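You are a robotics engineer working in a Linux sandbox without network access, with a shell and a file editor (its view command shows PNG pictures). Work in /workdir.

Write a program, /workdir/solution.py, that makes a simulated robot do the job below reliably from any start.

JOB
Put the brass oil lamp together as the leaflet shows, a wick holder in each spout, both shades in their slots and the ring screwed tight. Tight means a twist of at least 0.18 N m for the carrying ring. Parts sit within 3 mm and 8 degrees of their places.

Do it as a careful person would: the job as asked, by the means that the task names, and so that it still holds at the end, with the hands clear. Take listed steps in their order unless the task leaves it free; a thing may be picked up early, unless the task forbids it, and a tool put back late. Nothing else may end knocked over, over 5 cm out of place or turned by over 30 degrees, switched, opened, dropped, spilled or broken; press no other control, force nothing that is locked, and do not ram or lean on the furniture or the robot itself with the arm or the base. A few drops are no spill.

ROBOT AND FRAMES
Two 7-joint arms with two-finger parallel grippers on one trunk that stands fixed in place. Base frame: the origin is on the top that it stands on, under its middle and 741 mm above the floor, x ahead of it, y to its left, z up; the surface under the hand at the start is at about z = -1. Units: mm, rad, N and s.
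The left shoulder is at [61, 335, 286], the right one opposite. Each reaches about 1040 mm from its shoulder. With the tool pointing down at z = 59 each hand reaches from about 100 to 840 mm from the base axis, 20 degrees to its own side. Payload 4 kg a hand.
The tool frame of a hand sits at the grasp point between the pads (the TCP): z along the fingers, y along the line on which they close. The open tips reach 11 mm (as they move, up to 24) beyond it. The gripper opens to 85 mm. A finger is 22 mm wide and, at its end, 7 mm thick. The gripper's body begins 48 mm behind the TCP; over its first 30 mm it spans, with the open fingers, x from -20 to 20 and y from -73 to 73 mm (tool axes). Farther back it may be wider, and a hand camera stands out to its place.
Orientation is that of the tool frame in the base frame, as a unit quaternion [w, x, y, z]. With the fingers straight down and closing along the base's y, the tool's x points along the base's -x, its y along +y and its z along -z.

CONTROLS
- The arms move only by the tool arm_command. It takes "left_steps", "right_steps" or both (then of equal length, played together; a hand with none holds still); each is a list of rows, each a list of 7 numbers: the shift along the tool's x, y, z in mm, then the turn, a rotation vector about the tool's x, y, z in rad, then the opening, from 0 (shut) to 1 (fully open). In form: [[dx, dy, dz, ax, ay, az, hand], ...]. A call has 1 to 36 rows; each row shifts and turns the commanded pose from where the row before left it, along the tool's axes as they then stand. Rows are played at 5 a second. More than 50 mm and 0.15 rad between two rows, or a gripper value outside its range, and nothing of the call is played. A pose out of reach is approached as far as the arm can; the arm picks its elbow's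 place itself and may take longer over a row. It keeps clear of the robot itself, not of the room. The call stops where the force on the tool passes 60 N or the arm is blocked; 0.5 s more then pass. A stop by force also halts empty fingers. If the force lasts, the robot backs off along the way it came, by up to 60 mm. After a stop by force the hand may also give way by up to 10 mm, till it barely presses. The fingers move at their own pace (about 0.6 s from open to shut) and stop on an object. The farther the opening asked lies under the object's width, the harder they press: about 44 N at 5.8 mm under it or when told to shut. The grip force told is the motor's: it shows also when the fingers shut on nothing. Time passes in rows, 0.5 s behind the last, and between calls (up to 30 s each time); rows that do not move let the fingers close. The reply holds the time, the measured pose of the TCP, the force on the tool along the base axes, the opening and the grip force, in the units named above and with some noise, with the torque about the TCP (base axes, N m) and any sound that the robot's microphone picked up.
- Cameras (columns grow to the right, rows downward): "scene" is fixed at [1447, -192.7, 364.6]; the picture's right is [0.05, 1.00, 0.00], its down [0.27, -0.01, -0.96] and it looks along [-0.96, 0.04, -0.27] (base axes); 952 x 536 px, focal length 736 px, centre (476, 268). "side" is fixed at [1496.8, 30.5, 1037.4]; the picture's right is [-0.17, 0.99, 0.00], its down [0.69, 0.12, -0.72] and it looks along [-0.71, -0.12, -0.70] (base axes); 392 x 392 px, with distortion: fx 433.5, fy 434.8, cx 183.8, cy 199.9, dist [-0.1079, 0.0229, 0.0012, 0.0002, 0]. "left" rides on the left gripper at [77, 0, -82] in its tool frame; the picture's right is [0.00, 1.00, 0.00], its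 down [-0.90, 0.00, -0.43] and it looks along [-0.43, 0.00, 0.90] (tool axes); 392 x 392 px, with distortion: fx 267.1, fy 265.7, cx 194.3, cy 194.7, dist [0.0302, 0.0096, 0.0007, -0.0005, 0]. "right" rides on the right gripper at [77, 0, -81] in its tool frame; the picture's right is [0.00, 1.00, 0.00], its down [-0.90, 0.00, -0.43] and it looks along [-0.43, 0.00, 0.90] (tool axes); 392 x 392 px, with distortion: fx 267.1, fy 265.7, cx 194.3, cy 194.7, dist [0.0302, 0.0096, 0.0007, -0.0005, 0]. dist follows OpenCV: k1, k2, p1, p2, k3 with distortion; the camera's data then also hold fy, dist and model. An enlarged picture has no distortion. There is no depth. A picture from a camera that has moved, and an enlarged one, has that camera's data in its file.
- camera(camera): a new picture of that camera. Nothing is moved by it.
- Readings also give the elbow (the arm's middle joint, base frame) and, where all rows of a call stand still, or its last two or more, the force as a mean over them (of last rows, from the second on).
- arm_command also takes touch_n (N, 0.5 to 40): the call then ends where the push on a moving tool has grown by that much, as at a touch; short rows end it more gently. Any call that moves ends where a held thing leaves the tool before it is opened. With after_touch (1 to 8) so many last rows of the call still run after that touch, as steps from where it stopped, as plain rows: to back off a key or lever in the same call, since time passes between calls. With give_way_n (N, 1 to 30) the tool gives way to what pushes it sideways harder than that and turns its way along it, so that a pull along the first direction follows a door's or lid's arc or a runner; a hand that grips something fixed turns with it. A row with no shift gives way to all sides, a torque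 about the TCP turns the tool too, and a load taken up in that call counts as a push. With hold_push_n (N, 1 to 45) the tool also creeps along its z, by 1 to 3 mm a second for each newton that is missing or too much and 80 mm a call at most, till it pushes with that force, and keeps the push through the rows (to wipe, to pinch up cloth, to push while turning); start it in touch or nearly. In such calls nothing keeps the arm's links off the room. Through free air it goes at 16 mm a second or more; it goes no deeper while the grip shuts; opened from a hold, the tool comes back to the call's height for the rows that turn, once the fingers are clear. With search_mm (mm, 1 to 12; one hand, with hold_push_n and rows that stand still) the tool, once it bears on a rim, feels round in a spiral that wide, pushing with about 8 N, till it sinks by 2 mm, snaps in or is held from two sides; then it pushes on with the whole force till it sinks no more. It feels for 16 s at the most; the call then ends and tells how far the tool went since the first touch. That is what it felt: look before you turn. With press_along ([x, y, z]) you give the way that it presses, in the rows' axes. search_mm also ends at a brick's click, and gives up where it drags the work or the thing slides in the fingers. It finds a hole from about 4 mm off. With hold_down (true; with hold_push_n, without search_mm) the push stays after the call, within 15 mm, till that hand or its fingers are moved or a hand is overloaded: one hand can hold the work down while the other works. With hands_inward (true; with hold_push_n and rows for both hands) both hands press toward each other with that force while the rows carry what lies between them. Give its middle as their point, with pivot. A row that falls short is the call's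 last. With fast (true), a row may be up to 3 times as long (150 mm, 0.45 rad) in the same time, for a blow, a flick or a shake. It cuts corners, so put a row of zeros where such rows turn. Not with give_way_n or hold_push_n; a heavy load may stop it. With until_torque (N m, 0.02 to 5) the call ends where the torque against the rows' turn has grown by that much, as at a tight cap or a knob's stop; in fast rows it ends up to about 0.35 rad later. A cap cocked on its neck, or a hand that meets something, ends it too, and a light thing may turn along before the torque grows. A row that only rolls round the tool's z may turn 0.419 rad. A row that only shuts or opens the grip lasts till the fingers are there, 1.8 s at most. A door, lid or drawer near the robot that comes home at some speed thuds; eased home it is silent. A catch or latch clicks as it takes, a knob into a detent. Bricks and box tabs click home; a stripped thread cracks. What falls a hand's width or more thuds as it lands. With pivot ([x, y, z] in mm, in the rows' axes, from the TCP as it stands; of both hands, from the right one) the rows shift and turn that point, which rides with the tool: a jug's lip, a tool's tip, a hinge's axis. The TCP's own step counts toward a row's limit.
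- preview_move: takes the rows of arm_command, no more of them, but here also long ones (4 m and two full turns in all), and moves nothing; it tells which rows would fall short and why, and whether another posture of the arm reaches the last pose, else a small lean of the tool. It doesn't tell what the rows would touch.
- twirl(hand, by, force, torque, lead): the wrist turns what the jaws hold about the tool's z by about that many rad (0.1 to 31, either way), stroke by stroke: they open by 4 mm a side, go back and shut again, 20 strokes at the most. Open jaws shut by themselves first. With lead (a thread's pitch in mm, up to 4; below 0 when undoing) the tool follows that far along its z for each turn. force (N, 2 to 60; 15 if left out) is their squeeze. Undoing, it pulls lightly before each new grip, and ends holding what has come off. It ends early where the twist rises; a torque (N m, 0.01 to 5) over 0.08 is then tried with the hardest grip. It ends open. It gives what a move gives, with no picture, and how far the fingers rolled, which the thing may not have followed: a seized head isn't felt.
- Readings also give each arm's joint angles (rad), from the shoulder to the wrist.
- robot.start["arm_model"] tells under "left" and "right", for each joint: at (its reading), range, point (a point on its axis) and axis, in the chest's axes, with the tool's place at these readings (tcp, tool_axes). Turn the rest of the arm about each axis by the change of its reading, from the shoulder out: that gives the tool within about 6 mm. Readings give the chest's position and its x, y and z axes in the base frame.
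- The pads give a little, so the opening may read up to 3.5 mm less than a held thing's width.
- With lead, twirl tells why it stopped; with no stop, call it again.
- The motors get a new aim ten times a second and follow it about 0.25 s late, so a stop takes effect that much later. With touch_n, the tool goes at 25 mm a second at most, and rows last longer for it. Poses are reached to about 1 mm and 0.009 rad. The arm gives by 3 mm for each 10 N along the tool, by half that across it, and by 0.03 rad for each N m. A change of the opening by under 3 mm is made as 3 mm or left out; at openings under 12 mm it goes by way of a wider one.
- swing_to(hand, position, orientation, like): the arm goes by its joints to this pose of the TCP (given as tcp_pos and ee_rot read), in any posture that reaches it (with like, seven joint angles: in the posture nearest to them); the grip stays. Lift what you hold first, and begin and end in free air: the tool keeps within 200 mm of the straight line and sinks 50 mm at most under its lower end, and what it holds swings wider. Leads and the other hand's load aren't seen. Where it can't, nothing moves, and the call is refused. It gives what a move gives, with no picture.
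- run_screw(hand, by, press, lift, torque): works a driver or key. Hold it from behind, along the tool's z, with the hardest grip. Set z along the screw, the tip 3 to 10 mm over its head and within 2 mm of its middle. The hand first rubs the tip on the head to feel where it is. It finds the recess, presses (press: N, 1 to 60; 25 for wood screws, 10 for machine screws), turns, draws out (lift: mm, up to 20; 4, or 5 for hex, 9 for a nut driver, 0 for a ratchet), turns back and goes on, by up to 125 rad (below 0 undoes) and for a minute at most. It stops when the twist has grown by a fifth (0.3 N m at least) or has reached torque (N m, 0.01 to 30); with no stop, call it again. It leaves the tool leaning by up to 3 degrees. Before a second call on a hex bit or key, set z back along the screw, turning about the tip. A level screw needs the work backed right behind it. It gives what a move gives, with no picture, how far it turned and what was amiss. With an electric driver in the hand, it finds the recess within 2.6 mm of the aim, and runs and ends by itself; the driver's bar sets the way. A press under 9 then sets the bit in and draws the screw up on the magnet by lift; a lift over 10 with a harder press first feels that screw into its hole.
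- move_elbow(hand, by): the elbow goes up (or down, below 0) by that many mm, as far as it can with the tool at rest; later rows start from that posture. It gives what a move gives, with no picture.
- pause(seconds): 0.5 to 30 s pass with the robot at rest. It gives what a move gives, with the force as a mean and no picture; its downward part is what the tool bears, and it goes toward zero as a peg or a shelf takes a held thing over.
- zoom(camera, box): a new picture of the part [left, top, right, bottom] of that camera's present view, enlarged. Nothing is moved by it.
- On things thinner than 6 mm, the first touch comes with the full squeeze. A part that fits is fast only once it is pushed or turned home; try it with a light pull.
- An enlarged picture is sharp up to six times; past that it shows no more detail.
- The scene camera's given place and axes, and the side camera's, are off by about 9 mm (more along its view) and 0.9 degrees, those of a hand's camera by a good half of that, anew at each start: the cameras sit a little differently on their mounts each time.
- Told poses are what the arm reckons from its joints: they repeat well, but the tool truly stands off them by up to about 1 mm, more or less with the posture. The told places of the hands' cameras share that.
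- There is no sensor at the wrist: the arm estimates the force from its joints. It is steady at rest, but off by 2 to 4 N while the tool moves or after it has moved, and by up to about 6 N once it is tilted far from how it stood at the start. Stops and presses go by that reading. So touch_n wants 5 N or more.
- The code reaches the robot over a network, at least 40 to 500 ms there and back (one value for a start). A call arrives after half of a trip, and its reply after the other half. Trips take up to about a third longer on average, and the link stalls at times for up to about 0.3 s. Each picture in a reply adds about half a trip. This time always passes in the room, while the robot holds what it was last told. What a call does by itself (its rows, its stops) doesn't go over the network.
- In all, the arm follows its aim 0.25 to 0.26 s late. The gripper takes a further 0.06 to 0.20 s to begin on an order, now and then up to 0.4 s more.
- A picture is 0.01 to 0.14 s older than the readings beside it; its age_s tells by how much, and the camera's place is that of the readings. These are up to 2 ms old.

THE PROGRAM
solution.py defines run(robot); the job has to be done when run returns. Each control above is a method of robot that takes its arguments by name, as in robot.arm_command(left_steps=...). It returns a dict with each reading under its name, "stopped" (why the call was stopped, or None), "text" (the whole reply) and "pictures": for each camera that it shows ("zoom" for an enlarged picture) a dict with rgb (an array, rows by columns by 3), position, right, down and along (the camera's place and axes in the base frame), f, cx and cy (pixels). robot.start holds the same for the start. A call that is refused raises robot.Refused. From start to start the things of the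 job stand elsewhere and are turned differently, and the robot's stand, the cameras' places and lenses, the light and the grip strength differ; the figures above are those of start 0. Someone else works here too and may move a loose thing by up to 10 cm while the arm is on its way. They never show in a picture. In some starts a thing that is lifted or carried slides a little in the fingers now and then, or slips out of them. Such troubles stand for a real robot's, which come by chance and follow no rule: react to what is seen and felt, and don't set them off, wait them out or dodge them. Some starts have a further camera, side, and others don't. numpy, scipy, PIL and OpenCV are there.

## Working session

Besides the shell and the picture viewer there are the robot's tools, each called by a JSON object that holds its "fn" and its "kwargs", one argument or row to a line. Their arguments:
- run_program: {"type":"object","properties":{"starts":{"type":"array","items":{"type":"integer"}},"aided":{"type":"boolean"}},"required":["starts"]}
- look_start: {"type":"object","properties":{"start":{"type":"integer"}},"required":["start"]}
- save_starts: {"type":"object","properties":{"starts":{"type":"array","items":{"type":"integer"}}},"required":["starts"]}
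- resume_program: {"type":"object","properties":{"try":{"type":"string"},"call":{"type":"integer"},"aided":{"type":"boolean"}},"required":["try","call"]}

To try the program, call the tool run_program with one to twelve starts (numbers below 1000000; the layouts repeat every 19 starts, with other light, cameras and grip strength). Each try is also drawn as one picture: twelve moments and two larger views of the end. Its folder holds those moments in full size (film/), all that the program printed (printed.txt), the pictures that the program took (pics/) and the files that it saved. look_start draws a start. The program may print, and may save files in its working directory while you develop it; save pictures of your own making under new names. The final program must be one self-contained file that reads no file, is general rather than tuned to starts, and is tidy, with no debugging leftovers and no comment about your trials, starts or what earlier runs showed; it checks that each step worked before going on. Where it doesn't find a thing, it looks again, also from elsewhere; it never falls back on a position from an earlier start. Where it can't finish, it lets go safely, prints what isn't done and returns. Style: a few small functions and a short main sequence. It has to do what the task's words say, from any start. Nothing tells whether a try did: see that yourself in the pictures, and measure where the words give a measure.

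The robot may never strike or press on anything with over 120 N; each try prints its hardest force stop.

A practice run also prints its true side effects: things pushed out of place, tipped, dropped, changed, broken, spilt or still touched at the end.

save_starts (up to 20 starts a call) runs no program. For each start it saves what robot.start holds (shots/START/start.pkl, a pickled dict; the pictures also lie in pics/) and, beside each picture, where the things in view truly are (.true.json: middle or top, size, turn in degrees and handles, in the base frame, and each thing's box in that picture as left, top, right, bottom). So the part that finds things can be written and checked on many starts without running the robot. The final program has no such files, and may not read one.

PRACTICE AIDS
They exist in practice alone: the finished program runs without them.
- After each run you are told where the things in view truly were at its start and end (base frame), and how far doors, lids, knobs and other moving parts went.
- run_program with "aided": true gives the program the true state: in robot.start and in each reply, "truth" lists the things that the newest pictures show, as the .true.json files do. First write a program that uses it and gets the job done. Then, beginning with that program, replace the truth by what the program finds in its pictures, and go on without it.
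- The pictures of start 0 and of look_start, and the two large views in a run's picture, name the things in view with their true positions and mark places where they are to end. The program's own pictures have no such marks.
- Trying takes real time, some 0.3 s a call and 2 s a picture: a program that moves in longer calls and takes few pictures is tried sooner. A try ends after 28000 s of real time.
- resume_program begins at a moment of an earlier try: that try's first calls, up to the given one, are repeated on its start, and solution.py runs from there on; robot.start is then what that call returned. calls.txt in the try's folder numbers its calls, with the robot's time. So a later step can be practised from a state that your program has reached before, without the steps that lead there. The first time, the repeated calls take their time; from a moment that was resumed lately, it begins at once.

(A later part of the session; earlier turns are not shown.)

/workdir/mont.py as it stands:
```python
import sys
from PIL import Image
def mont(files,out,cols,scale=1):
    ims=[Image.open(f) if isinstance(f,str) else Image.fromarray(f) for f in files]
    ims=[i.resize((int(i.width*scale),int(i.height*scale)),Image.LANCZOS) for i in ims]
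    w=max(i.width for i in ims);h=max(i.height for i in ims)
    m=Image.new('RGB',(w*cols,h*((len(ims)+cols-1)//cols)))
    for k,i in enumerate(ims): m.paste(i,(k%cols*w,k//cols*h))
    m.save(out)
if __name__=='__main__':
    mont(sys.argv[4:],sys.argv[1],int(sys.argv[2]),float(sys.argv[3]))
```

```bash
cd /workdir; cat src/5_job.py
```

```text
# ---------------------------------------------------------------- moving about

def travel(bench, hand, end):
    for way in Room(bench).routes(hand, hand.at, end, hand.opening, hand.load):
        if hand.can_go(*way):
            if hand.go(*way, stride=35 if hand.load else 45):
                return
            break
    raise Setback(f"the {hand.side} hand did not get through")


def rise(bench, hand):
    """Takes the hand up above all things; as far as the arm needs, also more upright and toward its resting place."""
    start, (heading, tilt) = hand.at, angles_of(hand.at)
    for inward, upright in sorted(itertools.product((0, 0.15, 0.3, 0.6, 1), (0, 0.5, 1)), key=sum):
        x, y, _ = start[:3, 3] + inward * (hand.rest - start)[:3, 3]
        end = shifted(attitude(heading, tilt * (1 - upright)), (x, y, SAFE_HEIGHT - 20))
        if not hand.is_up() and hand.strain(end) < np.inf:
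            with contextlib.suppress(Setback):
                travel(bench, hand, end)
    if not hand.is_up():
        raise Setback(f"the {hand.side} hand is boxed in")


def park(bench, hand):
    if not hand.is_parked():
        rise(bench, hand)
        if not hand.swing(hand.rest):
            travel(bench, hand, hand.rest)


def wake(hand):
    """Brings a hand to its resting place and calibrates its camera."""
    for inward in (0, 40, 80):
        top = shifted(hand.at, (-inward, 0, SAFE_HEIGHT - hand.at[2, 3]))
        if hand.can_go(top) and hand.go(top):
            break
    if not hand.swing(hand.rest):
        hand.move(hand.rest)
    for spin in (25, -50, 25):
        if hand.calibrate():
            break
        hand.move(hand.at @ turned("z", spin))


def survey(bench, hands, scatter):
    """Looks over the whole table; with scatter, from other places than the last time."""
    for hand, other in (hands, hands[::-1]):
        park(bench, other)
        park(bench, hand)
        hand.opening = FULL_OPENING
        for lookout in LOOKOUTS[hand.side]:
            x, y, heading, tilt = lookout + scatter * RANDOM.uniform(-1, 1, 4) * [50, 100, 30, 5]
            with contextlib.suppress(Setback):
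                hand.move(shifted(attitude(heading, tilt), (x, y, SAFE_HEIGHT)))
                bench.look_around(hand)


def feel_table(bench, hands):
    """Measures the table's height by a light touch on a free spot."""
    spots = free_spots(bench, hands, Part(BALL, bench.foot.pose))
    for (other, hand), spot in itertools.product((hands, hands[::-1]), spots):
        above = shifted(attitude(0, 0), spot + (bench.table + tip_depth(0) + 10) * UP)
        with contextlib.suppress(Setback):
            park(bench, other)
            hand.set_opening(0)
            travel(bench, hand, above)
            hand.go(shifted(above, -20 * UP), stride=1, touch_n=7)
            error = hand.at[2, 3] - tip_depth(0) - bench.table
            hand.move(shifted(above, 60 * UP))
            if abs(error) < 7:
                bench.table += error
                bench.loose = [part.set_on(bench.table) for part in bench.loose]
                bench.move_lamp(pose(error * UP))
                return


def sits(bench, hand, seat):
    """Whether the hand's camera, from where it is, sees the seat's part in its place."""
    part = bench.fitted[seat]
    picture = hand.picture(part.middle, min(part.kind.shape.radius, 70) + 15)
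    picture.screens += [other.solid for other in bench.lamp if other is not part]
    seen, whole = (len(outline(picture, *part.solid, screens)[0]) for screens in (picture.screens, []))
    fit = best_of(Fit(*part.solid, [picture], (1.5, 1.5, 1, 2, 2, 3)) for _ in range(4))
    return (seen > max(0.3 * whole, 25) and fit.quality > 0.55 and lean_of(fit.pose) < 10
            and norm(Part(part.kind, fit.pose).middle - part.middle) < 5
            and (part.kind is not WICK or picture.cotton_at(fit.pose) > 0.5))


def inspect(bench, hand, seats):
    """Looks at these seats, if need be from all around, and counts just those as done whose parts are seen there."""
    for seat in seats:
        bench.fitted.setdefault(seat, Part(seat.kind, bench.goal(seat)))
    unseen = [seat for seat in seats if not sits(bench, hand, seat)]
    for place in circle(130, SAFE_HEIGHT - 20, 7) + bench.foot.pose[:3, 3]:
        if unseen:
            with contextlib.suppress(Setback):
                travel(bench, hand, shifted(attitude(hand.bearing_at(pose(place)), 15), place))
                hand.set_opening(FULL_OPENING)
                unseen = [seat for seat in unseen if not sits(bench, hand, seat)]
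    for seat in unseen:
        del bench.fitted[seat]


# ---------------------------------------------------------------- taking and placing

def way_in(bench, part, plan, depth):
    """The way to the part, if the arm can play that and all the rest of the plan."""
    hand, hold, opening = plan.hand, plan.hold, plan.hold.width + JAW_PLAY
    taking, leaving = approach(plan.start @ hold.tool), approach(plan.goal @ hold.tool)
    above = shifted(leaving[2], (depth + 15) * UP)
    ways = itertools.islice(Room(bench).routes(hand, hand.at, taking[0], opening), 3)
    way = next((way for way in ways if hand.can_go(*way, *taking[1:])), None)
    carries = itertools.islice(Room(bench, part).routes(hand, taking[0], above, hold.width, hold), 3)
    if way and any(hand.can_go(*way, taking[2], *carry, *leaving[::-1]) for carry in carries):
        return way
    return None


def set_out(bench, hands, part, goals, depth, axial=False):
    """Brings a hand before the part by the easiest plan that works, and gives that plan, if any."""
    options = plans(bench, hands, part, goals, depth, axial)
    for _ in range(20):
        if not options:
            break
        plan = options.pop(0)
        hand = plan.hand
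        park(bench, hands[hand is hands[0]])
        way = way_in(bench, part, plan, depth)
        if not way and not hand.is_parked():
            park(bench, hand)
            way = way_in(bench, part, plan, depth)
        if way:
            hand.opening = plan.hold.width + JAW_PLAY
            hand.move(*way, stride=45)
            return plan
        options.sort(key=lambda other: other.hand is hand and angle_between(other.start, plan.start) < 20
                     and abs(angles_of(other.hold.tool)[1] - angles_of(plan.hold.tool)[1]) < 15)
    return None


def is_holding(hand):
    return hand.load is not None and abs(hand.reading("grip_width") - hand.load.width) < min(4, hand.load.width / 2)


def take(bench, part, plan):
    """Looks at the part once more, grips it and lifts it."""
    hand, hold = plan.hand, plan.hold
    bench.failed_grasps.append(plan.start @ hold.tool)
    picture = hand.picture(part.middle, part.kind.shape.radius + 45)
    bench.study(picture)
    seen = [other for other in bench.spare(part.kind) if norm(other.middle - part.middle) < 15]
    if not seen:
        raise Setback(f"the {part.kind.name} is no longer there")
    match, part = Scene(picture, bench.table).judge(seen[0].set_on(bench.table))
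    bench.loose.remove(seen[0])
    if match < 0.55 or angle_between(nearest_twin(part, plan.start), plan.start) > 15:
        raise Setback(f"the {part.kind.name} is not as it was")
    plan.start = nearest_twin(part, plan.start)
    hover, lifted, grasp = approach(plan.start @ hold.tool)
    hand.move(hover, (hover + lifted) / 2, stride=20)
    if not (hand.can_go(grasp) and hand.go(lifted, grasp, stride=5, touch_n=8)):
        if norm((hand.at - grasp)[:3, 3]) > 3:
            hand.move(hover, stride=15)
            raise Setback(f"the hand did not get to the {part.kind.name}")
        hand.go(shifted(hand.at, 1.5 * UP))
    hand.set_opening(0)
    hand.load, hold.tool = hold, inv(plan.start) @ hand.at
    if is_holding(hand):
        hand.go(shifted(hand.at, 15 * UP), hover, stride=12)
    if not is_holding(hand):
        raise Setback(f"the {part.kind.name} is not in the hand")
    bench.failed_grasps.pop()


def let_go(hand):
    """Opens the hand and draws it back."""
    hand.set_opening(hand.load.width + JAW_PLAY)
    hand.load = None
    hover, lifted, _ = approach(hand.at)
    hand.move(lifted, hover, stride=15)


def held_part(hand):
    return Part(hand.load.kind, hand.at @ inv(hand.load.tool))


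def look_in_hand(hand):
    """Measures how the part sits in the fingers."""
    if not is_holding(hand):
        raise Setback(f"the {hand.load.kind.name} has slipped out")
    part, axes = held_part(hand), hand.at[:3, :3]
    picture = hand.picture(part.middle, min(part.kind.shape.radius, 55) + 10)
    steady = best_of(Fit(*part.solid, [picture], (1.5, 1, 0.7, 0.5, 0.5, 0.5), axes) for _ in range(2))
    slid = best_of(Fit(*part.solid, [picture], (4, 1, 4, 2, 6, 2), axes) for _ in range(5))
    fit = slid if slid.quality > steady.quality + (0.15 if part.kind is SHADE else 0.06) else steady
    hand.load.tool = inv(nearest_twin(Part(part.kind, fit.pose), part.pose)) @ hand.at


def peeking_pose(bench, hand, seat, goal):
    """A tool pose near the seat from which the camera sees past the held part to where it has to go in."""
    room, hold, grip = Room(bench), hand.load, fingers(hand.load.width)
    above = shifted(goal, (seat.depth + 15) * UP) @ hold.tool
    heights = (0, ROD_SHOULDER - ROD_TOP) if seat.carrier is FOOT else (0,)
    mouth = goal[:3, 3] + np.vstack([circle(10, seat.depth + height, 12) for height in heights])
    rated = []
    for back, side, up in itertools.product(range(0, 70, 12), (0, -15, 15, -30, 30), (0, 20, 40)):
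        T = shifted(above, apply(turned("z", angles_of(above)[0]), (-back, side, up)))
        screens = [(hold.kind.shape, T @ inv(hold.tool)), (grip, T)]
        hidden = np.any([shape.hides(at, mouth, (T @ hand.mount)[:3, 3]) for shape, at in screens], axis=0)
        rated.append((300 * hidden.mean() + norm([back, side, up]) + hand.strain(T), T))
    clear = (T for _, T in sorted(rated, key=first) if room.clearance(hand, T, hold.width, hold) > 5)
    return next(clear, above)


def look_at_seat(bench, hand, seat):
    """Measures where the part that carries the seat stands now."""
    carrier = bench.carrier(seat)
    picture = hand.picture(apply(bench.goal(seat), (seat.depth - 8) * UP), 25 if seat.carrier is FOOT else 45)
    picture.screens += [part.solid for part in [held_part(hand)] + bench.lamp if part is not carrier]
    if seat.carrier is FOOT:
        fit = best_of(Fit(ROD, carrier.pose @ turned("z", yaw), [picture], (2, 2, 0.3, 0.2, 0.2, 6))
                      for yaw in (0, 0, *range(0, 180, 15)))
    else:
        fit = best_of(Fit(*carrier.solid, [picture], (2, 2, 0.3, 0.3, 0.3, 4)) for _ in range(5))
    if fit.quality < 0.5:
        raise Setback("the lamp is not where it was")
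    found = nearest_twin(Part(carrier.kind, fit.pose), carrier.pose)
    mouth, ahead = apply(found, seat.place + seat.depth * UP), found[:2, 0]
    if seat.carrier is FOOT and bench.fitted and angle_between(found, carrier.pose) < 8:
        ahead = ahead + carrier.pose[:2, 0]  # the bar is too small for one look to tell its turn well
    found = turned("z", np.degrees(np.arctan2(ahead[1], ahead[0])))
    found[:3, 3] = [*(mouth - apply(found, seat.place))[:2], carrier.pose[2, 3]]
    bench.move_lamp(pose((found - carrier.pose)[:3, 3]))
    carrier.pose = found


def line_up(bench, hand, seat, like):
    """Brings the held part just above its seat, and gives the pose that it is to end in."""
    goal = nearest_twin(Part(seat.kind, bench.goal(seat)), like)
    travel(bench, hand, peeking_pose(bench, hand, seat, goal))
    look_in_hand(hand)
    look_at_seat(bench, hand, seat)
    goal = nearest_twin(Part(seat.kind, bench.goal(seat)), held_part(hand).pose)
    hand.settle(shifted(goal, (seat.depth + 6) * UP) @ hand.load.tool)
    return goal


def lower(hand, height, stride):
    """Lowers the held part straight to a height; tells whether it got there without a touch."""
    drop = held_part(hand).pose[2, 3] - height
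    return drop < 0.5 or hand.go(shifted(hand.at, -drop * UP), stride=stride, touch_n=7)


def slide_home(hand, seat, goal, spiral):
    """Lowers the part onto its seat, feeling for the way where it catches; tells whether it got there."""
    bottom = goal[2, 3]
    stages = [(bottom + max(seat.depth - 22, 0), 2), (bottom + 7, 5), (bottom + seat.release, 1.5)]
    for _ in range(4):
        all(lower(hand, height, stride) for height, stride in stages)
        caught_at = held_part(hand).pose[2, 3]
        if caught_at < bottom + seat.leeway or not is_holding(hand):
            break
        hand.stay(2, search_mm=spiral, hold_push_n=10, press_along=(-hand.at[2, :3]).tolist())
        if held_part(hand).pose[2, 3] > caught_at - 1.5:
            break
    return is_holding(hand) and held_part(hand).pose[2, 3] < bottom + seat.leeway


def put_down(bench, hand, goal):
    """Stands the held part on the table."""
    travel(bench, hand, shifted(goal, 20 * UP) @ hand.load.tool)
    look_in_hand(hand)
    hand.move(shifted(goal, 8 * UP) @ hand.load.tool, stride=10)
    lower(hand, goal[2, 3] - 3, 1.5)
    bench.loose.append(Part(hand.load.kind, goal))
    let_go(hand)


def resting_places(bench, hands, part):
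    """For each roomy spot, the poses to leave a part in: upright, or else lying with its top to the robot."""
    leans = part.kind.leans[part.kind is SHADE:2]
    for lean, spot in itertools.product(leans, free_spots(bench, hands, part)):
        resting = part.kind.resting(lean, bench.table)[0]
        poses = [pose(spot) @ turned("z", yaw) @ resting for yaw in range(0, 360, 15)]
        yield [T for T in poses if not lean or T[0, 2] < -0.6]


def move_aside(bench, hands, part):
    """Puts a part where it is easier to take, and tells whether there was a way to."""
    for goals in resting_places(bench, hands, part):
        plan = set_out(bench, hands, part, goals, 5)
        if plan:
            take(bench, part, plan)
            put_down(bench, plan.hand, plan.goal)
            return True
    return False


def unload(bench, hand):
    """Frees the hand, leaving what it still holds on the table."""
    if is_holding(hand):
        for goals in resting_places(bench, [hand], held_part(hand)):
            for _, goal in stations(Room(bench), hand, hand.load, goals) if is_holding(hand) else []:
                with contextlib.suppress(Setback):
                    put_down(bench, hand, goal)
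                if not is_holding(hand):
                    break
    if hand.load and not is_holding(hand):
        let_go(hand)


# ---------------------------------------------------------------- the ring

TIGHT = 0.27


def release_twist(hand):
    """Opens the hand, and gives the twist that it had on the ring until then."""
    hand.stay(2)
    twisting = hand.reading("moment")[2]
    hand.opening = 55
    hand.stay(6)
    return twisting - hand.reading("moment")[2]


def screw_tight(hand):
    """Turns the ring, which sits on the thread, by half turns; tells whether the twist shows that it is tight."""
    axis = hand.at[:3, 3] - 2 * UP
    for stroke in range(24):
        before = hand.at
        if hand.roll(hand.twist_at(before) + 95, hold_push_n=6 if stroke < 12 else 20, until_torque=0.33):
            axis[:2] = (before + hand.at)[:2, 3] / 2
        else:
            hand.roll(10)
        if release_twist(hand) > TIGHT:
            return True
        if hand.twist_at(hand.at) < -70:
            hand.roll(-180)
        hand.go(shifted(attitude(angles_of(hand.at)[0], 0), axis))
        hand.set_opening(0)
        if not is_holding(hand):
            break
    return False


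# ---------------------------------------------------------------- the job

def fit_part(bench, seat, part, plan):
    """Takes a part, brings it to its seat and makes sure that it sits there."""
    hand = plan.hand
    take(bench, part, plan)
    for spiral in (2, 3.5, 5):
        goal = line_up(bench, hand, seat, plan.goal)
        if slide_home(hand, seat, goal, spiral) or not is_holding(hand):
            break
        hand.move(shifted(hand.at, (goal[2, 3] + seat.depth + 15 - held_part(hand).pose[2, 3]) * UP), stride=10)
    else:
        raise Setback(f"the {seat.kind.name} does not go home")
    tight = seat.kind is RING and is_holding(hand) and screw_tight(hand)
    bench.fitted[seat] = Part(seat.kind, pose(goal[:3, 3], held_part(hand).pose[:3, :3]) if tight else goal)
    let_go(hand)
    if seat.kind is not RING:
        inspect(bench, hand, [seat])
    elif not tight:
        del bench.fitted[seat]
    if seat not in bench.fitted:
        raise Setback(f"the {seat.kind.name} does not sit in its place")
    hand.raise_elbow()


def advance(bench, hands, seat):
    """Fits a part to the seat if one can be brought there; else moves one, or its neighbour, to a better place."""
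    spare = bench.spare(seat.kind)
    for part in spare:
        plan = set_out(bench, hands, part, seat.kind.twins(bench.goal(seat)), seat.depth, axial=seat.kind is RING)
        if plan:
            return fit_part(bench, seat, part, plan)
    others = [part for part in bench.loose if part not in spare]
    others.sort(key=lambda part: norm(part.middle - spare[0].middle))
    if not any(move_aside(bench, hands, part) for part in spare + others[:3]):
        raise Setback(f"the {seat.kind.name} cannot be taken where it is")


def recover(bench, hands):
    """Frees the hand that was at work, takes it up and looks how things stand now."""
    for hand in hands:
        with contextlib.suppress(Setback):
            unload(bench, hand)
        with contextlib.suppress(Setback):
            rise(bench, hand)
            if not hand.load and not hand.is_parked():
                hand.set_opening(FULL_OPENING)
                bench.look_around(hand)


def work_on(bench, hands, seat, afresh):
    """One attempt at a step, or a new look over the table; then a check of what may have fallen off the lamp."""
    if any(hand.load for hand in hands):
        raise Setback("a hand is not free")
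    doubtful = []
    if afresh or not bench.spare(seat.kind):
        survey(bench, hands, scatter=1)
        doubtful = [seat] if bench.missing(seat.kind) and seat.kind is not RING else []
    else:
        advance(bench, hands, seat)
    if not bench.open_seats or any(hand.heard_fall for hand in hands):
        hands[0].heard_fall = hands[1].heard_fall = False
        doubtful += [seat for seat in bench.fitted if seat.carrier is not FOOT]
    inspect(bench, min(hands, key=Hand.is_parked), doubtful)


def prepare(bench, hands):
    """Calibrates the cameras, finds the parts and measures the table."""
    for hand in hands:
        wake(hand)
    for scatter in (0, 1, 1):
        if not bench.foot or any(map(bench.missing, KINDS)):
            survey(bench, hands, scatter)
    if not bench.foot:
        raise Setback("the lamp's foot is nowhere to be seen")
    feel_table(bench, hands)


def assemble(bench, hands):
    """Works on the first step that is not done, until all are or one has failed too often."""
    attempts = collections.Counter()
    while bench.open_seats and attempts[bench.open_seats[0]] < 14:
        seat = bench.open_seats[0]
        attempts[seat] += 1
        try:
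            work_on(bench, hands, seat, afresh=attempts[seat] % 4 == 0)
        except Setback as setback:
            print(f"Setback: {setback}.")
            recover(bench, hands)


def run(robot):
    hands, bench = [Hand(robot, "left"), Hand(robot, "right")], Bench()
    try:
        prepare(bench, hands)
        assemble(bench, hands)
        for hand in hands:
            park(bench, hand)
    except Setback as setback:
        print(f"Stopped: {setback}.")
    undone = ", ".join(seat.kind.name for seat in bench.open_seats)
    print(f"Not fitted: {undone}." if undone else "The lamp is put together.")
```

```bash
cd /workdir; cat dev.py; cat mock.py; cat pl.py; cat ed.py; cat mk.sh
```

```text
import pickle, time, builtins, traceback
np.set_printoptions(precision=2, suppress=True, linewidth=200)
LOG, T0 = [], time.time()
def print(*a):
    with open('out.txt', 'a') as f: builtins.print(*a, file=f)
    if str(a[0]).startswith(('Setback', 'Stopped', 'Not fitted', 'The lamp')): builtins.print(*a)
def show(T): return f"{T[:3,3]} {Rotation.from_matrix(T[:3,:3]).as_euler('ZYX',degrees=True)}"
_picture = Hand.picture
def picture(self, *a, **k):
    p = _picture(self, *a, **k); p.n = len(LOG)
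    LOG.append(dict(png=cv2.imencode('.png', p.rgb.astype(np.uint8))[1], f=p.f, cx=p.centre[0]+.5, cy=p.centre[1]+.5, eye=p.eye, at=self.at, side=self.side,
                    w=float(self.reading('grip_width')), q=self.reading('joint angles'), tag=traceback.extract_stack()[-2].name, t=self.reply['t'], fits=[], truth=self.robot.truth))
    return p
Hand.picture = picture
class Spy:
    def __init__(s, robot): s.robot, s.start, s.Refused, s.n, s.truth = robot, robot.start, robot.Refused, 0, None
    def __getattr__(s, name):
        def call(**k):
            s.n += 1
            try: r = getattr(s.robot, name)(**k)
            except s.Refused as e: print(f'#{s.n}', name, 'REFUSED', str(e)[:200]); raise
            if name == 'zoom': s.truth = r.get('truth')
            elif name == 'preview_move':
                if 'every row is in reach' not in r['text']: print(f'#{s.n} preview', len(list(k.values())[0]), r['text'][:230].replace('\n', ' '))
            else:
                h = k.get('hand') or ('left' if 'left_steps' in k else 'right')
                ex = [l[:260] for l in r['text'].split('\n') if not l.startswith(('t:', 'left_', 'right_', 'chest')) and 'joints allow' not in l]
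                T = pose(r[h+'_tcp_pos'], Rotation.from_quat(np.roll(r[h+'_ee_rot'], -1)).as_matrix())
                who = [f.name for f in traceback.extract_stack()[:-1] if f.name not in ('play', 'go', 'move')][-1]
                print(f'#{s.n} t{r["t"]}', who, h[0], show(T), 'w', r[h+'_grip_width'], 'F', r[h+'_ft_force'], 'Mz', r[h+'_moment'][2], 'q', np.round(r[h+'_joint angles'], 1), *ex)
            return r
        return call
_run = run
def run(robot):
    try: _run(Spy(robot))
    except Exception: print(traceback.format_exc()); builtins.print(traceback.format_exc()[-150:])
    finally:
        pickle.dump(LOG, open('log.pkl', 'wb')); print('real', round(time.time()-T0), 'cpu', round(time.process_time()))
_Fit = Fit.__init__
def _fit(self, shape, guess, pictures, *a, **k):
    _Fit(self, shape, guess, pictures, *a, **k)
    name = next((n for n, v in globals().items() if v is shape or isinstance(v, Kind) and v.shape is shape), None)
    if hasattr(pictures[0], 'n'): LOG[pictures[0].n]['fits'].append((name, self.pose, self.quality, guess))
Fit.__init__ = _fit
def safe(f, *a):
    try: return f and f(*a)
    except Exception as e: print('   hook error', repr(e))
def hook(name, before=None, after=None):
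    f = globals()[name]
    def g(*a, **k):
        s = safe(before, *a)
        try: r = f(*a, **k)
        except Setback as e: print('   !!', name, e); raise
        safe(after, r, s, *a)
        return r
    globals()[name] = g
def nearest_truth(hand, part):
    mid = apply(part.pose, part.kind.shape.bounds[0, 4:6].mean() * UP)
    ts = [t for t in hand.robot.truth or [] if part.kind.name in t['name']]
    if not ts: return ''
    t = min(ts, key=lambda t: norm(mid - t['centre']))
    return f"err {mid - t['centre']} true yaw {t['yaw']} tilt {t['tilt']}"
def quals(): return f"pic {len(LOG)-1} q {np.array([f[2] for f in LOG[-1]['fits']][-14:])}"
hook('survey', after=lambda r, s, b, h, **k: print('   table', round(b.table, 1), 'foot', b.foot and show(b.foot.pose), 'missing', [k.name for k in KINDS if b.missing(k)], [(p.kind.name[:5], *p.middle[:2].round().astype(int).tolist(), round(lean_of(p.pose))) for p in b.loose]))
hook('advance', before=lambda b, h, seat: print('==', seat.kind.name, show(b.spare(seat.kind)[0].pose), 'cpu', round(time.process_time()), 'call', h[0].robot.n))
hook('sits', after=lambda r, s, b, h, seat: print('   sits', seat.kind.name, r, show(inv(b.fitted[seat].pose) @ max(LOG[-1]['fits'], key=lambda f: f[2])[1]), nearest_truth(h, b.fitted[seat]), quals()))
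hook('feel_table', before=lambda b, h: b.table, after=lambda r, s, b, h: print('   felt table', round(s, 1), '->', round(b.table, 1)))
hook('release_twist', after=lambda r, s, h: print('   twist', round(r, 2)))
hook('screw_tight', after=lambda r, s, h: print('   tight', r))
hook('plans', after=lambda r, s, *a: print('   plans', len(r)))
hook('set_out', after=lambda r, s, *a: r and print('   plan', r.hand.side, 'take', angles_of(r.start @ r.hold.tool), 'leave', angles_of(r.goal @ r.hold.tool), 'w', r.hold.width, inv(r.hold.tool)[:3, 3]))
hook('take', after=lambda r, s, b, part, plan: print('   took', show(plan.start), nearest_truth(plan.hand, Part(part.kind, plan.start)), quals()))
def _inhand(r, s, hand):
    m = hand.load.kind.shape.middle; A, B = inv(s), inv(hand.load.tool)
    print('   in hand moved', apply(B, m) - apply(A, m), Rotation.from_matrix(B[:3, :3] @ A[:3, :3].T).as_rotvec(degrees=True), nearest_truth(hand, held_part(hand)), quals())
hook('look_in_hand', before=lambda hand: hand.load.tool, after=_inhand)
hook('look_at_seat', before=lambda b, h, seat: b.goal(seat), after=lambda r, s, b, h, seat: print('   seat', show(b.goal(seat)), 'moved', (b.goal(seat) - s)[:2, 3], round(angle_between(s, b.goal(seat)), 1), nearest_truth(h, b.carrier(seat)), quals()))
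hook('slide_home', after=lambda r, s, hand, seat, goal, sp: print('   home', r, (held_part(hand).pose - goal)[:3, 3]))
"""Crude offline robot for smoke tests: python mock.py START [events]; events like drop:3 move:2 (n-th grip)"""
import os,sys; os.environ['OPENBLAS_NUM_THREADS']='1'
import pickle,numpy as np,cv2
sys.path.insert(0,'/workdir'); os.chdir('/workdir')
from tr import truth
import solution as S
from solution import *
NAMES=dict(foot=FOOT,vase=VASE,ball=BALL,wick=WICK,cover=COVER,arm=BEAM,spool=SPOOL,collar=COLLAR,ring=RING)
RODM=Shape([np.vstack([BAR_TOP,BAR_TOP-50*UP]),PIN],ROD.rims)
class Mock:
    class Refused(Exception): pass
    def __init__(s,n,events=()):
        s.start=pickle.load(open(f'/workdir/shots/{n}/start.pkl','rb')); s.parts=[]; s.events=events; s.grips=0; s.t=0; s.turn=0
        tr=truth(n); s.table=[t for t in tr if 'foot' in t['name']][0]['centre'][2]-105
        for t in tr:
            k=FONT if t['name']=='oil font' else SHADE if t['name']=='lamp shade' else next((v for a,v in NAMES.items() if a in t['name'].split() and 'board' not in t['name']),None)
            if k: s.parts.append(Part(k,pose(t['centre'])@turned('z',t['yaw'])@turned('x',min(k.leans,key=lambda l:abs(l-t['tilt'])))).set_on(s.table))
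        s.T={};s.w={};s.mount={};s.held={}
        for h in('left','right'):
            H=Hand(s,h); s.T[h]=H.at; s.mount[h]=H.mount; s.w[h]=85; s.held[h]=None
        s.foot=next(p for p in s.parts if p.kind is FOOT)
    def reply(s,stopped=None,mz=0):
        s.t+=1; r=dict(t=s.t,stopped=stopped,text=stopped or '',pictures={})
        for h,T in s.T.items():
            r.update({h+'_tcp_pos':T[:3,3].tolist(),h+'_ee_rot':np.roll(Rotation.from_matrix(T[:3,:3]).as_quat(),1).tolist(),h+'_ft_force':[0,0,0],h+'_moment':[0,0,.4*(s.turn>1500 and s.held[h] is not None)],h+'_grip_width':s.w[h],h+'_grip_force':30,h+'_joint angles':[0]*7,h+'_elbow':[0,0,700]})
        return r
    def floor(s,p):
        d=norm((p.pose-s.foot.pose)[:2,3])
        z={WICK:102,SHADE:135}.get(p.kind)
        if z and 55<d<80: return s.table+z
        if d<4: return s.table+next(q.place[2] for q in STEPS if q.kind is p.kind)+4*(p.kind is RING and s.turn<100)
        return Part(p.kind,p.pose).set_on(s.table).pose[2,3]
    def put(s,h,T):
        s.T[h]=T
        if s.held[h]: s.held[h][0].pose=T@s.held[h][1]
    def arm_command(s,**k):
        h='left' if 'left_steps' in k else 'right'; assert len(k[h+'_steps'])<=36
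        for r in k[h+'_steps']:
            assert norm(r[:3])<=50 and norm(r[3:6])<=(.419 if not any(r[:5]) else .15) and 0<=r[6]<=1 and all(isinstance(x,(int,float)) for x in r),r
            s.put(h,s.T[h]@pose(r[:3],Rotation.from_rotvec(r[3:6]).as_matrix())); w=r[6]*85
            if s.held[h]:
                p=s.held[h][0]
                if w>s.w[h]+1: p.pose[2,3]=s.floor(p); s.held[h]=None
                elif f'drop:{s.grips}' in s.events and s.T[h][2,3]>130:
                    p.pose=Part(p.kind,pose((500,-100,0))@turned('x',p.kind.leans[-1])).set_on(s.table).pose; s.held[h]=None; s.w[h]=0; return s.reply('the held thing left the tool')
                elif p.pose[2,3]<s.floor(p)-1 and 'touch_n' in k: return s.reply('touch')
                elif 'until_torque' in k:
                    s.turn+=np.degrees(r[5])
                    if s.turn>1500: return s.reply('the torque grew')
            elif 'touch_n' in k and s.T[h][2,3]-tip_depth(0)<s.table and w<1: return s.reply('touch')
            elif w<1 and s.w[h]>1:
                p=min(s.parts,key=lambda p:norm(p.middle-s.T[h][:3,3]))
                if norm(p.middle-s.T[h][:3,3])<40:
                    s.grips+=1; s.held[h]=p,inv(s.T[h])@p.pose; y=np.ptp(apply(s.held[h][1],p.kind.shape.corners)[:,1])
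                    s.w[h]=min((g.width for g in p.kind.grips),key=lambda g:abs(g-y+2))
                    if f'move:{s.grips}' in s.events:
                        for q in s.parts:
                            if q.kind is BALL: q.pose=shifted(q.pose,(0,70,0))
                    if f'lamp:{s.grips}' in s.events:
                        for q in [q for q in s.parts if q.pose[2,3]>15 and q is not p]+[s.foot]: q.pose=shifted(q.pose,(40,50,0))
            if not s.held[h]: s.w[h]=w
        return s.reply()
    def preview_move(s,**k):
        assert len(list(k.values())[0])<=36
        return dict(text='every row is in reach')
    def swing_to(s,hand,position,orientation,like): s.put(hand,pose(position,Rotation.from_quat(np.roll(orientation,-1)).as_matrix())); return s.reply()
    def move_elbow(s,**k): return s.reply()
    def pause(s,**k): return s.reply()
    def zoom(s,camera,box):
        z=640/(box[2]-box[0]); L=s.start['pictures'][camera]
        d=dict(rgb=np.zeros((640,640,3),np.uint8),f=L['f']*z,cx=(L['cx']-box[0])*z,cy=(L['cy']-box[1])*z); im=d['rgb']; im[:]=(60,100,180)
        p=Picture(d,s.T[camera]@s.mount[camera]); e=p.eye[:3,3]
        items=[(q.kind.shape,q.pose,(70,66,66) if q.kind is COLLAR else (255,215,40) if q.kind is FOOT else (170+KINDS.index(q.kind)%3*25,125+KINDS.index(q.kind)%3*25,40)) for i,q in enumerate(s.parts)]+[(RODM,s.foot.pose,(170,130,30))]
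        items.sort(key=lambda a:a[1][2,3]+189*(a[0] is RODM))
        items+=[(PAD_STRIPES,s.T[camera],(150,150,150))]*(s.w[camera]>84)
        px=lambda P:np.round(p.project(P)*16).astype(np.int32)
        for sh,T,c in items:
            for piece in sh.pieces: cv2.fillConvexPoly(im,cv2.convexHull(px(apply(T,piece))),(230,230,230) if piece is COTTON.pieces[0] else c,shift=4)
            for i,r in enumerate(sh.rims):
                r=apply(T,r)
                if np.cross(r[1]-r[0],r[2]-r[1])@(e-r[0])>0:
                    m=np.zeros((640,640),np.uint8); cv2.fillConvexPoly(m,px(r),1,shift=4); im[m>0]=im[m>0]*(.8-.05*(i%4))
        return dict(pictures=dict(zoom=d))
if __name__=='__main__':
    m=Mock(int(sys.argv[1]),sys.argv[2:]); os.makedirs(f'/tmp/mock{sys.argv[1]}',exist_ok=True); os.chdir(f'/tmp/mock{sys.argv[1]}')
    if os.path.exists('out.txt'): os.remove('out.txt')
    S.run(m)
"""offline bench from a run's overview pictures and the truth"""
from sv import *
def bench_of(run,s):
    b=Bench(); tr=truth(s%19); b.table=[t for t in tr if 'foot' in t['name']][0]['centre'][2]-105
    fn=f'/tmp/chart_{s%19}.pkl'
    if os.path.exists(fn): b.free,b.wood=pickle.load(open(fn,'rb'))
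    else:
        for p in pics(f'{run}_start{s}'):
            if p.c['tag']=='take': break
            if p.c['tag']=='look_around' and p.f<300: p.screens.append((TRUNK,pose())); b.chart(Scene(p,b.table))
        pickle.dump((b.free,b.wood),open(fn,'wb'))
    for t in tr:
        k=kind_of(t)
        if k:
            p=Part(k,pose(t['centre'])@turned('z',t['yaw'])@turned('x',min(k.leans,key=lambda l:abs(l-t['tilt'])))@pose(-k.shape.bounds[0,4:6].mean()*UP)).set_on(b.table)
            if k is FOOT: b.foot=p
            else: b.loose.append(p)
    return b
def upto(b,n,keep=None):
    for seat in STEPS[:n]:
        b.loose.remove([p for p in b.spare(seat.kind) if p is not keep][0]); b.fitted[seat]=Part(seat.kind,b.goal(seat))
def hands_of(s=0):
    r=SimpleNamespace(start=pickle.load(open(f'/workdir/shots/{s}/start.pkl','rb'))); H=[Hand(r,'left'),Hand(r,'right')]
    for h in H: put(h,h.rest)
    return H
def put(h,T): h.reply={h.side+'_tcp_pos':T[:3,3],h.side+'_ee_rot':np.roll(Rotation.from_matrix(T[:3,:3]).as_quat(),1)}
import glob
def sub(old,new,count=1):
    hits=[f for f in glob.glob('/workdir/src/*.py') if old in open(f).read()]
    assert len(hits)==1,(len(hits),old[:80])
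    s=open(hits[0]).read(); assert count==0 or s.count(old)==count,(s.count(old),old[:80])
    open(hits[0],'w').write(s.replace(old,new))
def between(a,b,new):
    hits=[f for f in glob.glob('/workdir/src/*.py') if a in open(f).read()]
    assert len(hits)==1,(len(hits),a)
    s=open(hits[0]).read(); assert s.count(a)==1,a; i=s.index(a); j=s.index(b,i+1) if b else len(s)
    open(hits[0],'w').write(s[:i]+new+s[j:])
cat src/*.py dev.py "$@" > solution.py && python -c "import solution"
```

```bash
cd /workdir; ls; ls runs 2>/dev/null | tail -30; cat off.py sv.py tr.py ctx.sh lg.sh
```

```text
col.py
ctx.sh
det.py
dev.py
ed.py
geo.py
hm.py
ih.py
lg.sh
lib0.py
lv.py
mk.sh
mock.py
mont.py
off.py
ov1.py
ov2.py
pics
pl.py
plan.py
refine.py
runs
sb.py
shots
solution.py
src
start0
sv.py
t_ring.py
t_survey.py
tr.py
010_start4
011_start0
011_start1
011_start13
011_start19
011_start2
011_start3
011_start5
011_start6
011_start7
011_start8
012_start0
012_start1
012_start13
012_start19
012_start5
012_start6
012_start7
013_start1
013_start10
013_start11
013_start13
013_start19
013_start2
013_start3
013_start5
013_start6
013_start7
013_start8
013_start9
import os; os.environ['OPENBLAS_NUM_THREADS']='1'
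import glob,json,pickle,time
for f in sorted(glob.glob('/workdir/src/*.py')): exec(compile(open(f).read(),f,'exec'))
from mont import mont
from PIL import Image
np.set_printoptions(precision=2,suppress=True,linewidth=200)
def eye(c): return pose(c['position'],Rotation.from_matrix(np.array([c[k] for k in('right','down','along')]).T).as_matrix())
def load(f):
    c=json.load(open(f.replace('.png','.json'))); c['rgb']=np.array(Image.open(f).convert('RGB')); return c
def draw(p,solids,s=1,crop=None):
    im=cv2.resize(p.rgb.astype(np.uint8),None,fx=s,fy=s,interpolation=cv2.INTER_CUBIC)
    for sh,T in solids:
        for u in p.project(outline(p,sh,T,p.screens)[0]): cv2.circle(im,tuple(np.round(((u+.5)*s-.5)*16).astype(int).tolist()),12,(255,0,0),-1,cv2.LINE_AA,4)
    if im.shape[1]>im.shape[0]:
        o=(im.shape[1]-im.shape[0])//2; im=im[:,o:o+im.shape[0]]
    return im
def show(T): return f"{T[:3,3]} {Rotation.from_matrix(T[:3,:3]).as_euler('ZYX',degrees=True)}"
def pics(run,*tags):
    out=[]
    for i,c in enumerate(pickle.load(open(glob.glob(f'/workdir/runs/{run}/log.pkl')[0],'rb'))):
        if tags and c['tag'] not in tags: continue
        c['rgb']=cv2.imdecode(c['png'],1); p=Picture(c,c['eye'],[(fingers(c['w']),c['at'])]); p.c=c; p.n=i; out.append(p)
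    return out
def calibrated(run):
    P=pics(run); fn=f'/tmp/cal_{run}.pkl'
    try: C=pickle.load(open(fn,'rb'))
    except Exception:
        C={}
        for side in('left','right'):
            ps=[Picture(p.c,inv(p.c['at'])@p.eye) for p in P if p.c['tag']=='padopen' and p.c['side']==side]
            f=Fit(PAD_STRIPES,np.eye(4),ps,(4,4,4,.3,.3,.3))
            for i in range(30):
                g=Fit(PAD_STRIPES,pose(f.pose[:3,3]+RANDOM.normal(size=3)*(4 if i%2 else 1)),ps,(2,2,2,.3,.3,.3))
                if g.quality>f.quality: f=g
            C[side]=f.pose; print(run,side,show(f.pose),f.quality)
        pickle.dump(C,open(fn,'wb'))
    for p in P: p.eye=p.c['at']@inv(C[p.c['side']])@inv(p.c['at'])@p.eye
    return P
def crop(p,solids,m,rad,n=400,sp=7):
    u=p.project(m); r=rad*p.scale_at(m); s=n/(2*r); o=u-r
    im=cv2.warpAffine(p.rgb.astype(np.uint8),np.array([[s,0,-o[0]*s],[0,s,-o[1]*s]]),(n,n),flags=cv2.INTER_CUBIC)
    for sh,T in solids:
        for q in p.project(outline(p,sh,T,p.screens,spacing=sp/s)[0]): cv2.circle(im,tuple(np.round((q-o)*s*16).astype(int).tolist()),13,(255,0,0),-1,cv2.LINE_AA,4)
    cv2.putText(im,'%.1f'%(s*p.scale_at(m)),(2,14),0,.5,(255,255,255))
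    return im
"""replay of surveys: python sv.py RUNPREFIX starts..."""
import sys
from off import *
from tr import truth
NAMES=dict(foot=FOOT,vase=VASE,ball=BALL,wick=WICK,cover=COVER,arm=BEAM,spool=SPOOL,collar=COLLAR,ring=RING)
def kind_of(t): return FONT if t['name']=='oil font' else SHADE if t['name']=='lamp shade' else next((v for a,v in NAMES.items() if a in t['name'].split() and 'board' not in t['name']),None)
def state(b,tr):
    out=''
    for t in tr:
        out+='#' if any(p.kind is kind_of(t) and norm(p.middle[:2]-t['centre'][:2])<12 for p in b.loose+b.lamp) else '.'
    return out+' '+str([(p.kind.name[:5],*p.middle[:2].round().astype(int).tolist(),round(lean_of(p.pose))) for p in b.loose if not any(p.kind is kind_of(t) and norm(p.middle[:2]-t['centre'][:2])<12 for t in tr)])
if __name__=='__main__':
  for s in sys.argv[2:]:
    tr=[t for t in truth(int(s)%19) if kind_of(t)]; b=Bench(); last=''; hist=[]
    for p in pics(f'{sys.argv[1]}_start{s}'):
        if p.c['tag']=='take': break
        if p.c['tag']!='look_around': continue
        p.screens.append((TRUNK,pose()))
        if p.f<600 and not p.c['fits']:
            sc=Scene(p,b.table); b.loose=[q for q in b.loose if not sc.lacks(q)]; o='O'
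        else: b.study(p); o='z'
        hist.append((p,o,state(b,tr)))
    print(s,hist[-1][2])
    for i,t in enumerate(tr):
        if hist[-1][2][i]=='.': print('   ',t['name'],t['centre'],' '.join(f"{o}{p.n}{st[i]}" for p,o,st in hist if p.holds(p.project(t['centre']))))
import json,glob,pickle
def truth(s):
    out=[]
    for f in sorted(glob.glob(f'shots/{s}/pics/*.true.json')):
        for t in json.load(open(f))['things']:
            t={k:v for k,v in t.items() if k!='box'}
            if t not in out: out.append(t)
    return sorted(out,key=lambda t:t['name'])
if __name__=='__main__':
  for s in range(20):
    st=pickle.load(open(f'shots/{s}/start.pkl','rb'))
    print('==',s,st['left_tcp_pos'],st['right_tcp_pos'],list(st['pictures']),st['pictures']['scene']['position'], st.get('chest position'))
    for t in truth(s): print('   ',t['name'],t['centre'],t['size'],t['yaw'],t['tilt'],t['foot_top_z'],{k:v for k,v in t.items() if k not in('name','centre','size','yaw','tilt','foot_top_z')})
# sh ctx.sh RUN PATTERN BEFORE AFTER [MAX]: compact context of a pattern
grep -m ${5:-1} -B$3 -A$4 -E "$2" runs/$1/out.txt | sed -E 's/ +/ /g; s/\[ /[/g; s/ \]/]/g; s/; the commanded pose.*//; s/the force on the tool changed by as much as was asked/TOUCH/; s/ \((left|right) hand\)//; s/([0-9]\.[0-9])[0-9]/\1/g; s/ Mz [-.0-9]+ q \[[^]]*\]//' | cut -c1-${W:-200}
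# sh lg.sh RUN FROMPATTERN NLINES [SKIP]: compact log excerpt
awk -v p="$2" 'index($0,p){f=1} f' runs/$1/out.txt | tail -n +$((${4:-0}+1)) | head -$3 | sed -E 's/ +/ /g; s/\[ /[/g; s/ \]/]/g; s/; the commanded pose.*//; s/the force on the tool changed by as much as was asked/TOUCH/; s/ \((left|right) hand\)//; s/([0-9]\.[0-9])[0-9]( -?[0-9.]+ -?1[78][0-9])[.0-9]*\]/\1\2]/' | cut -c1-${W:-230}
```

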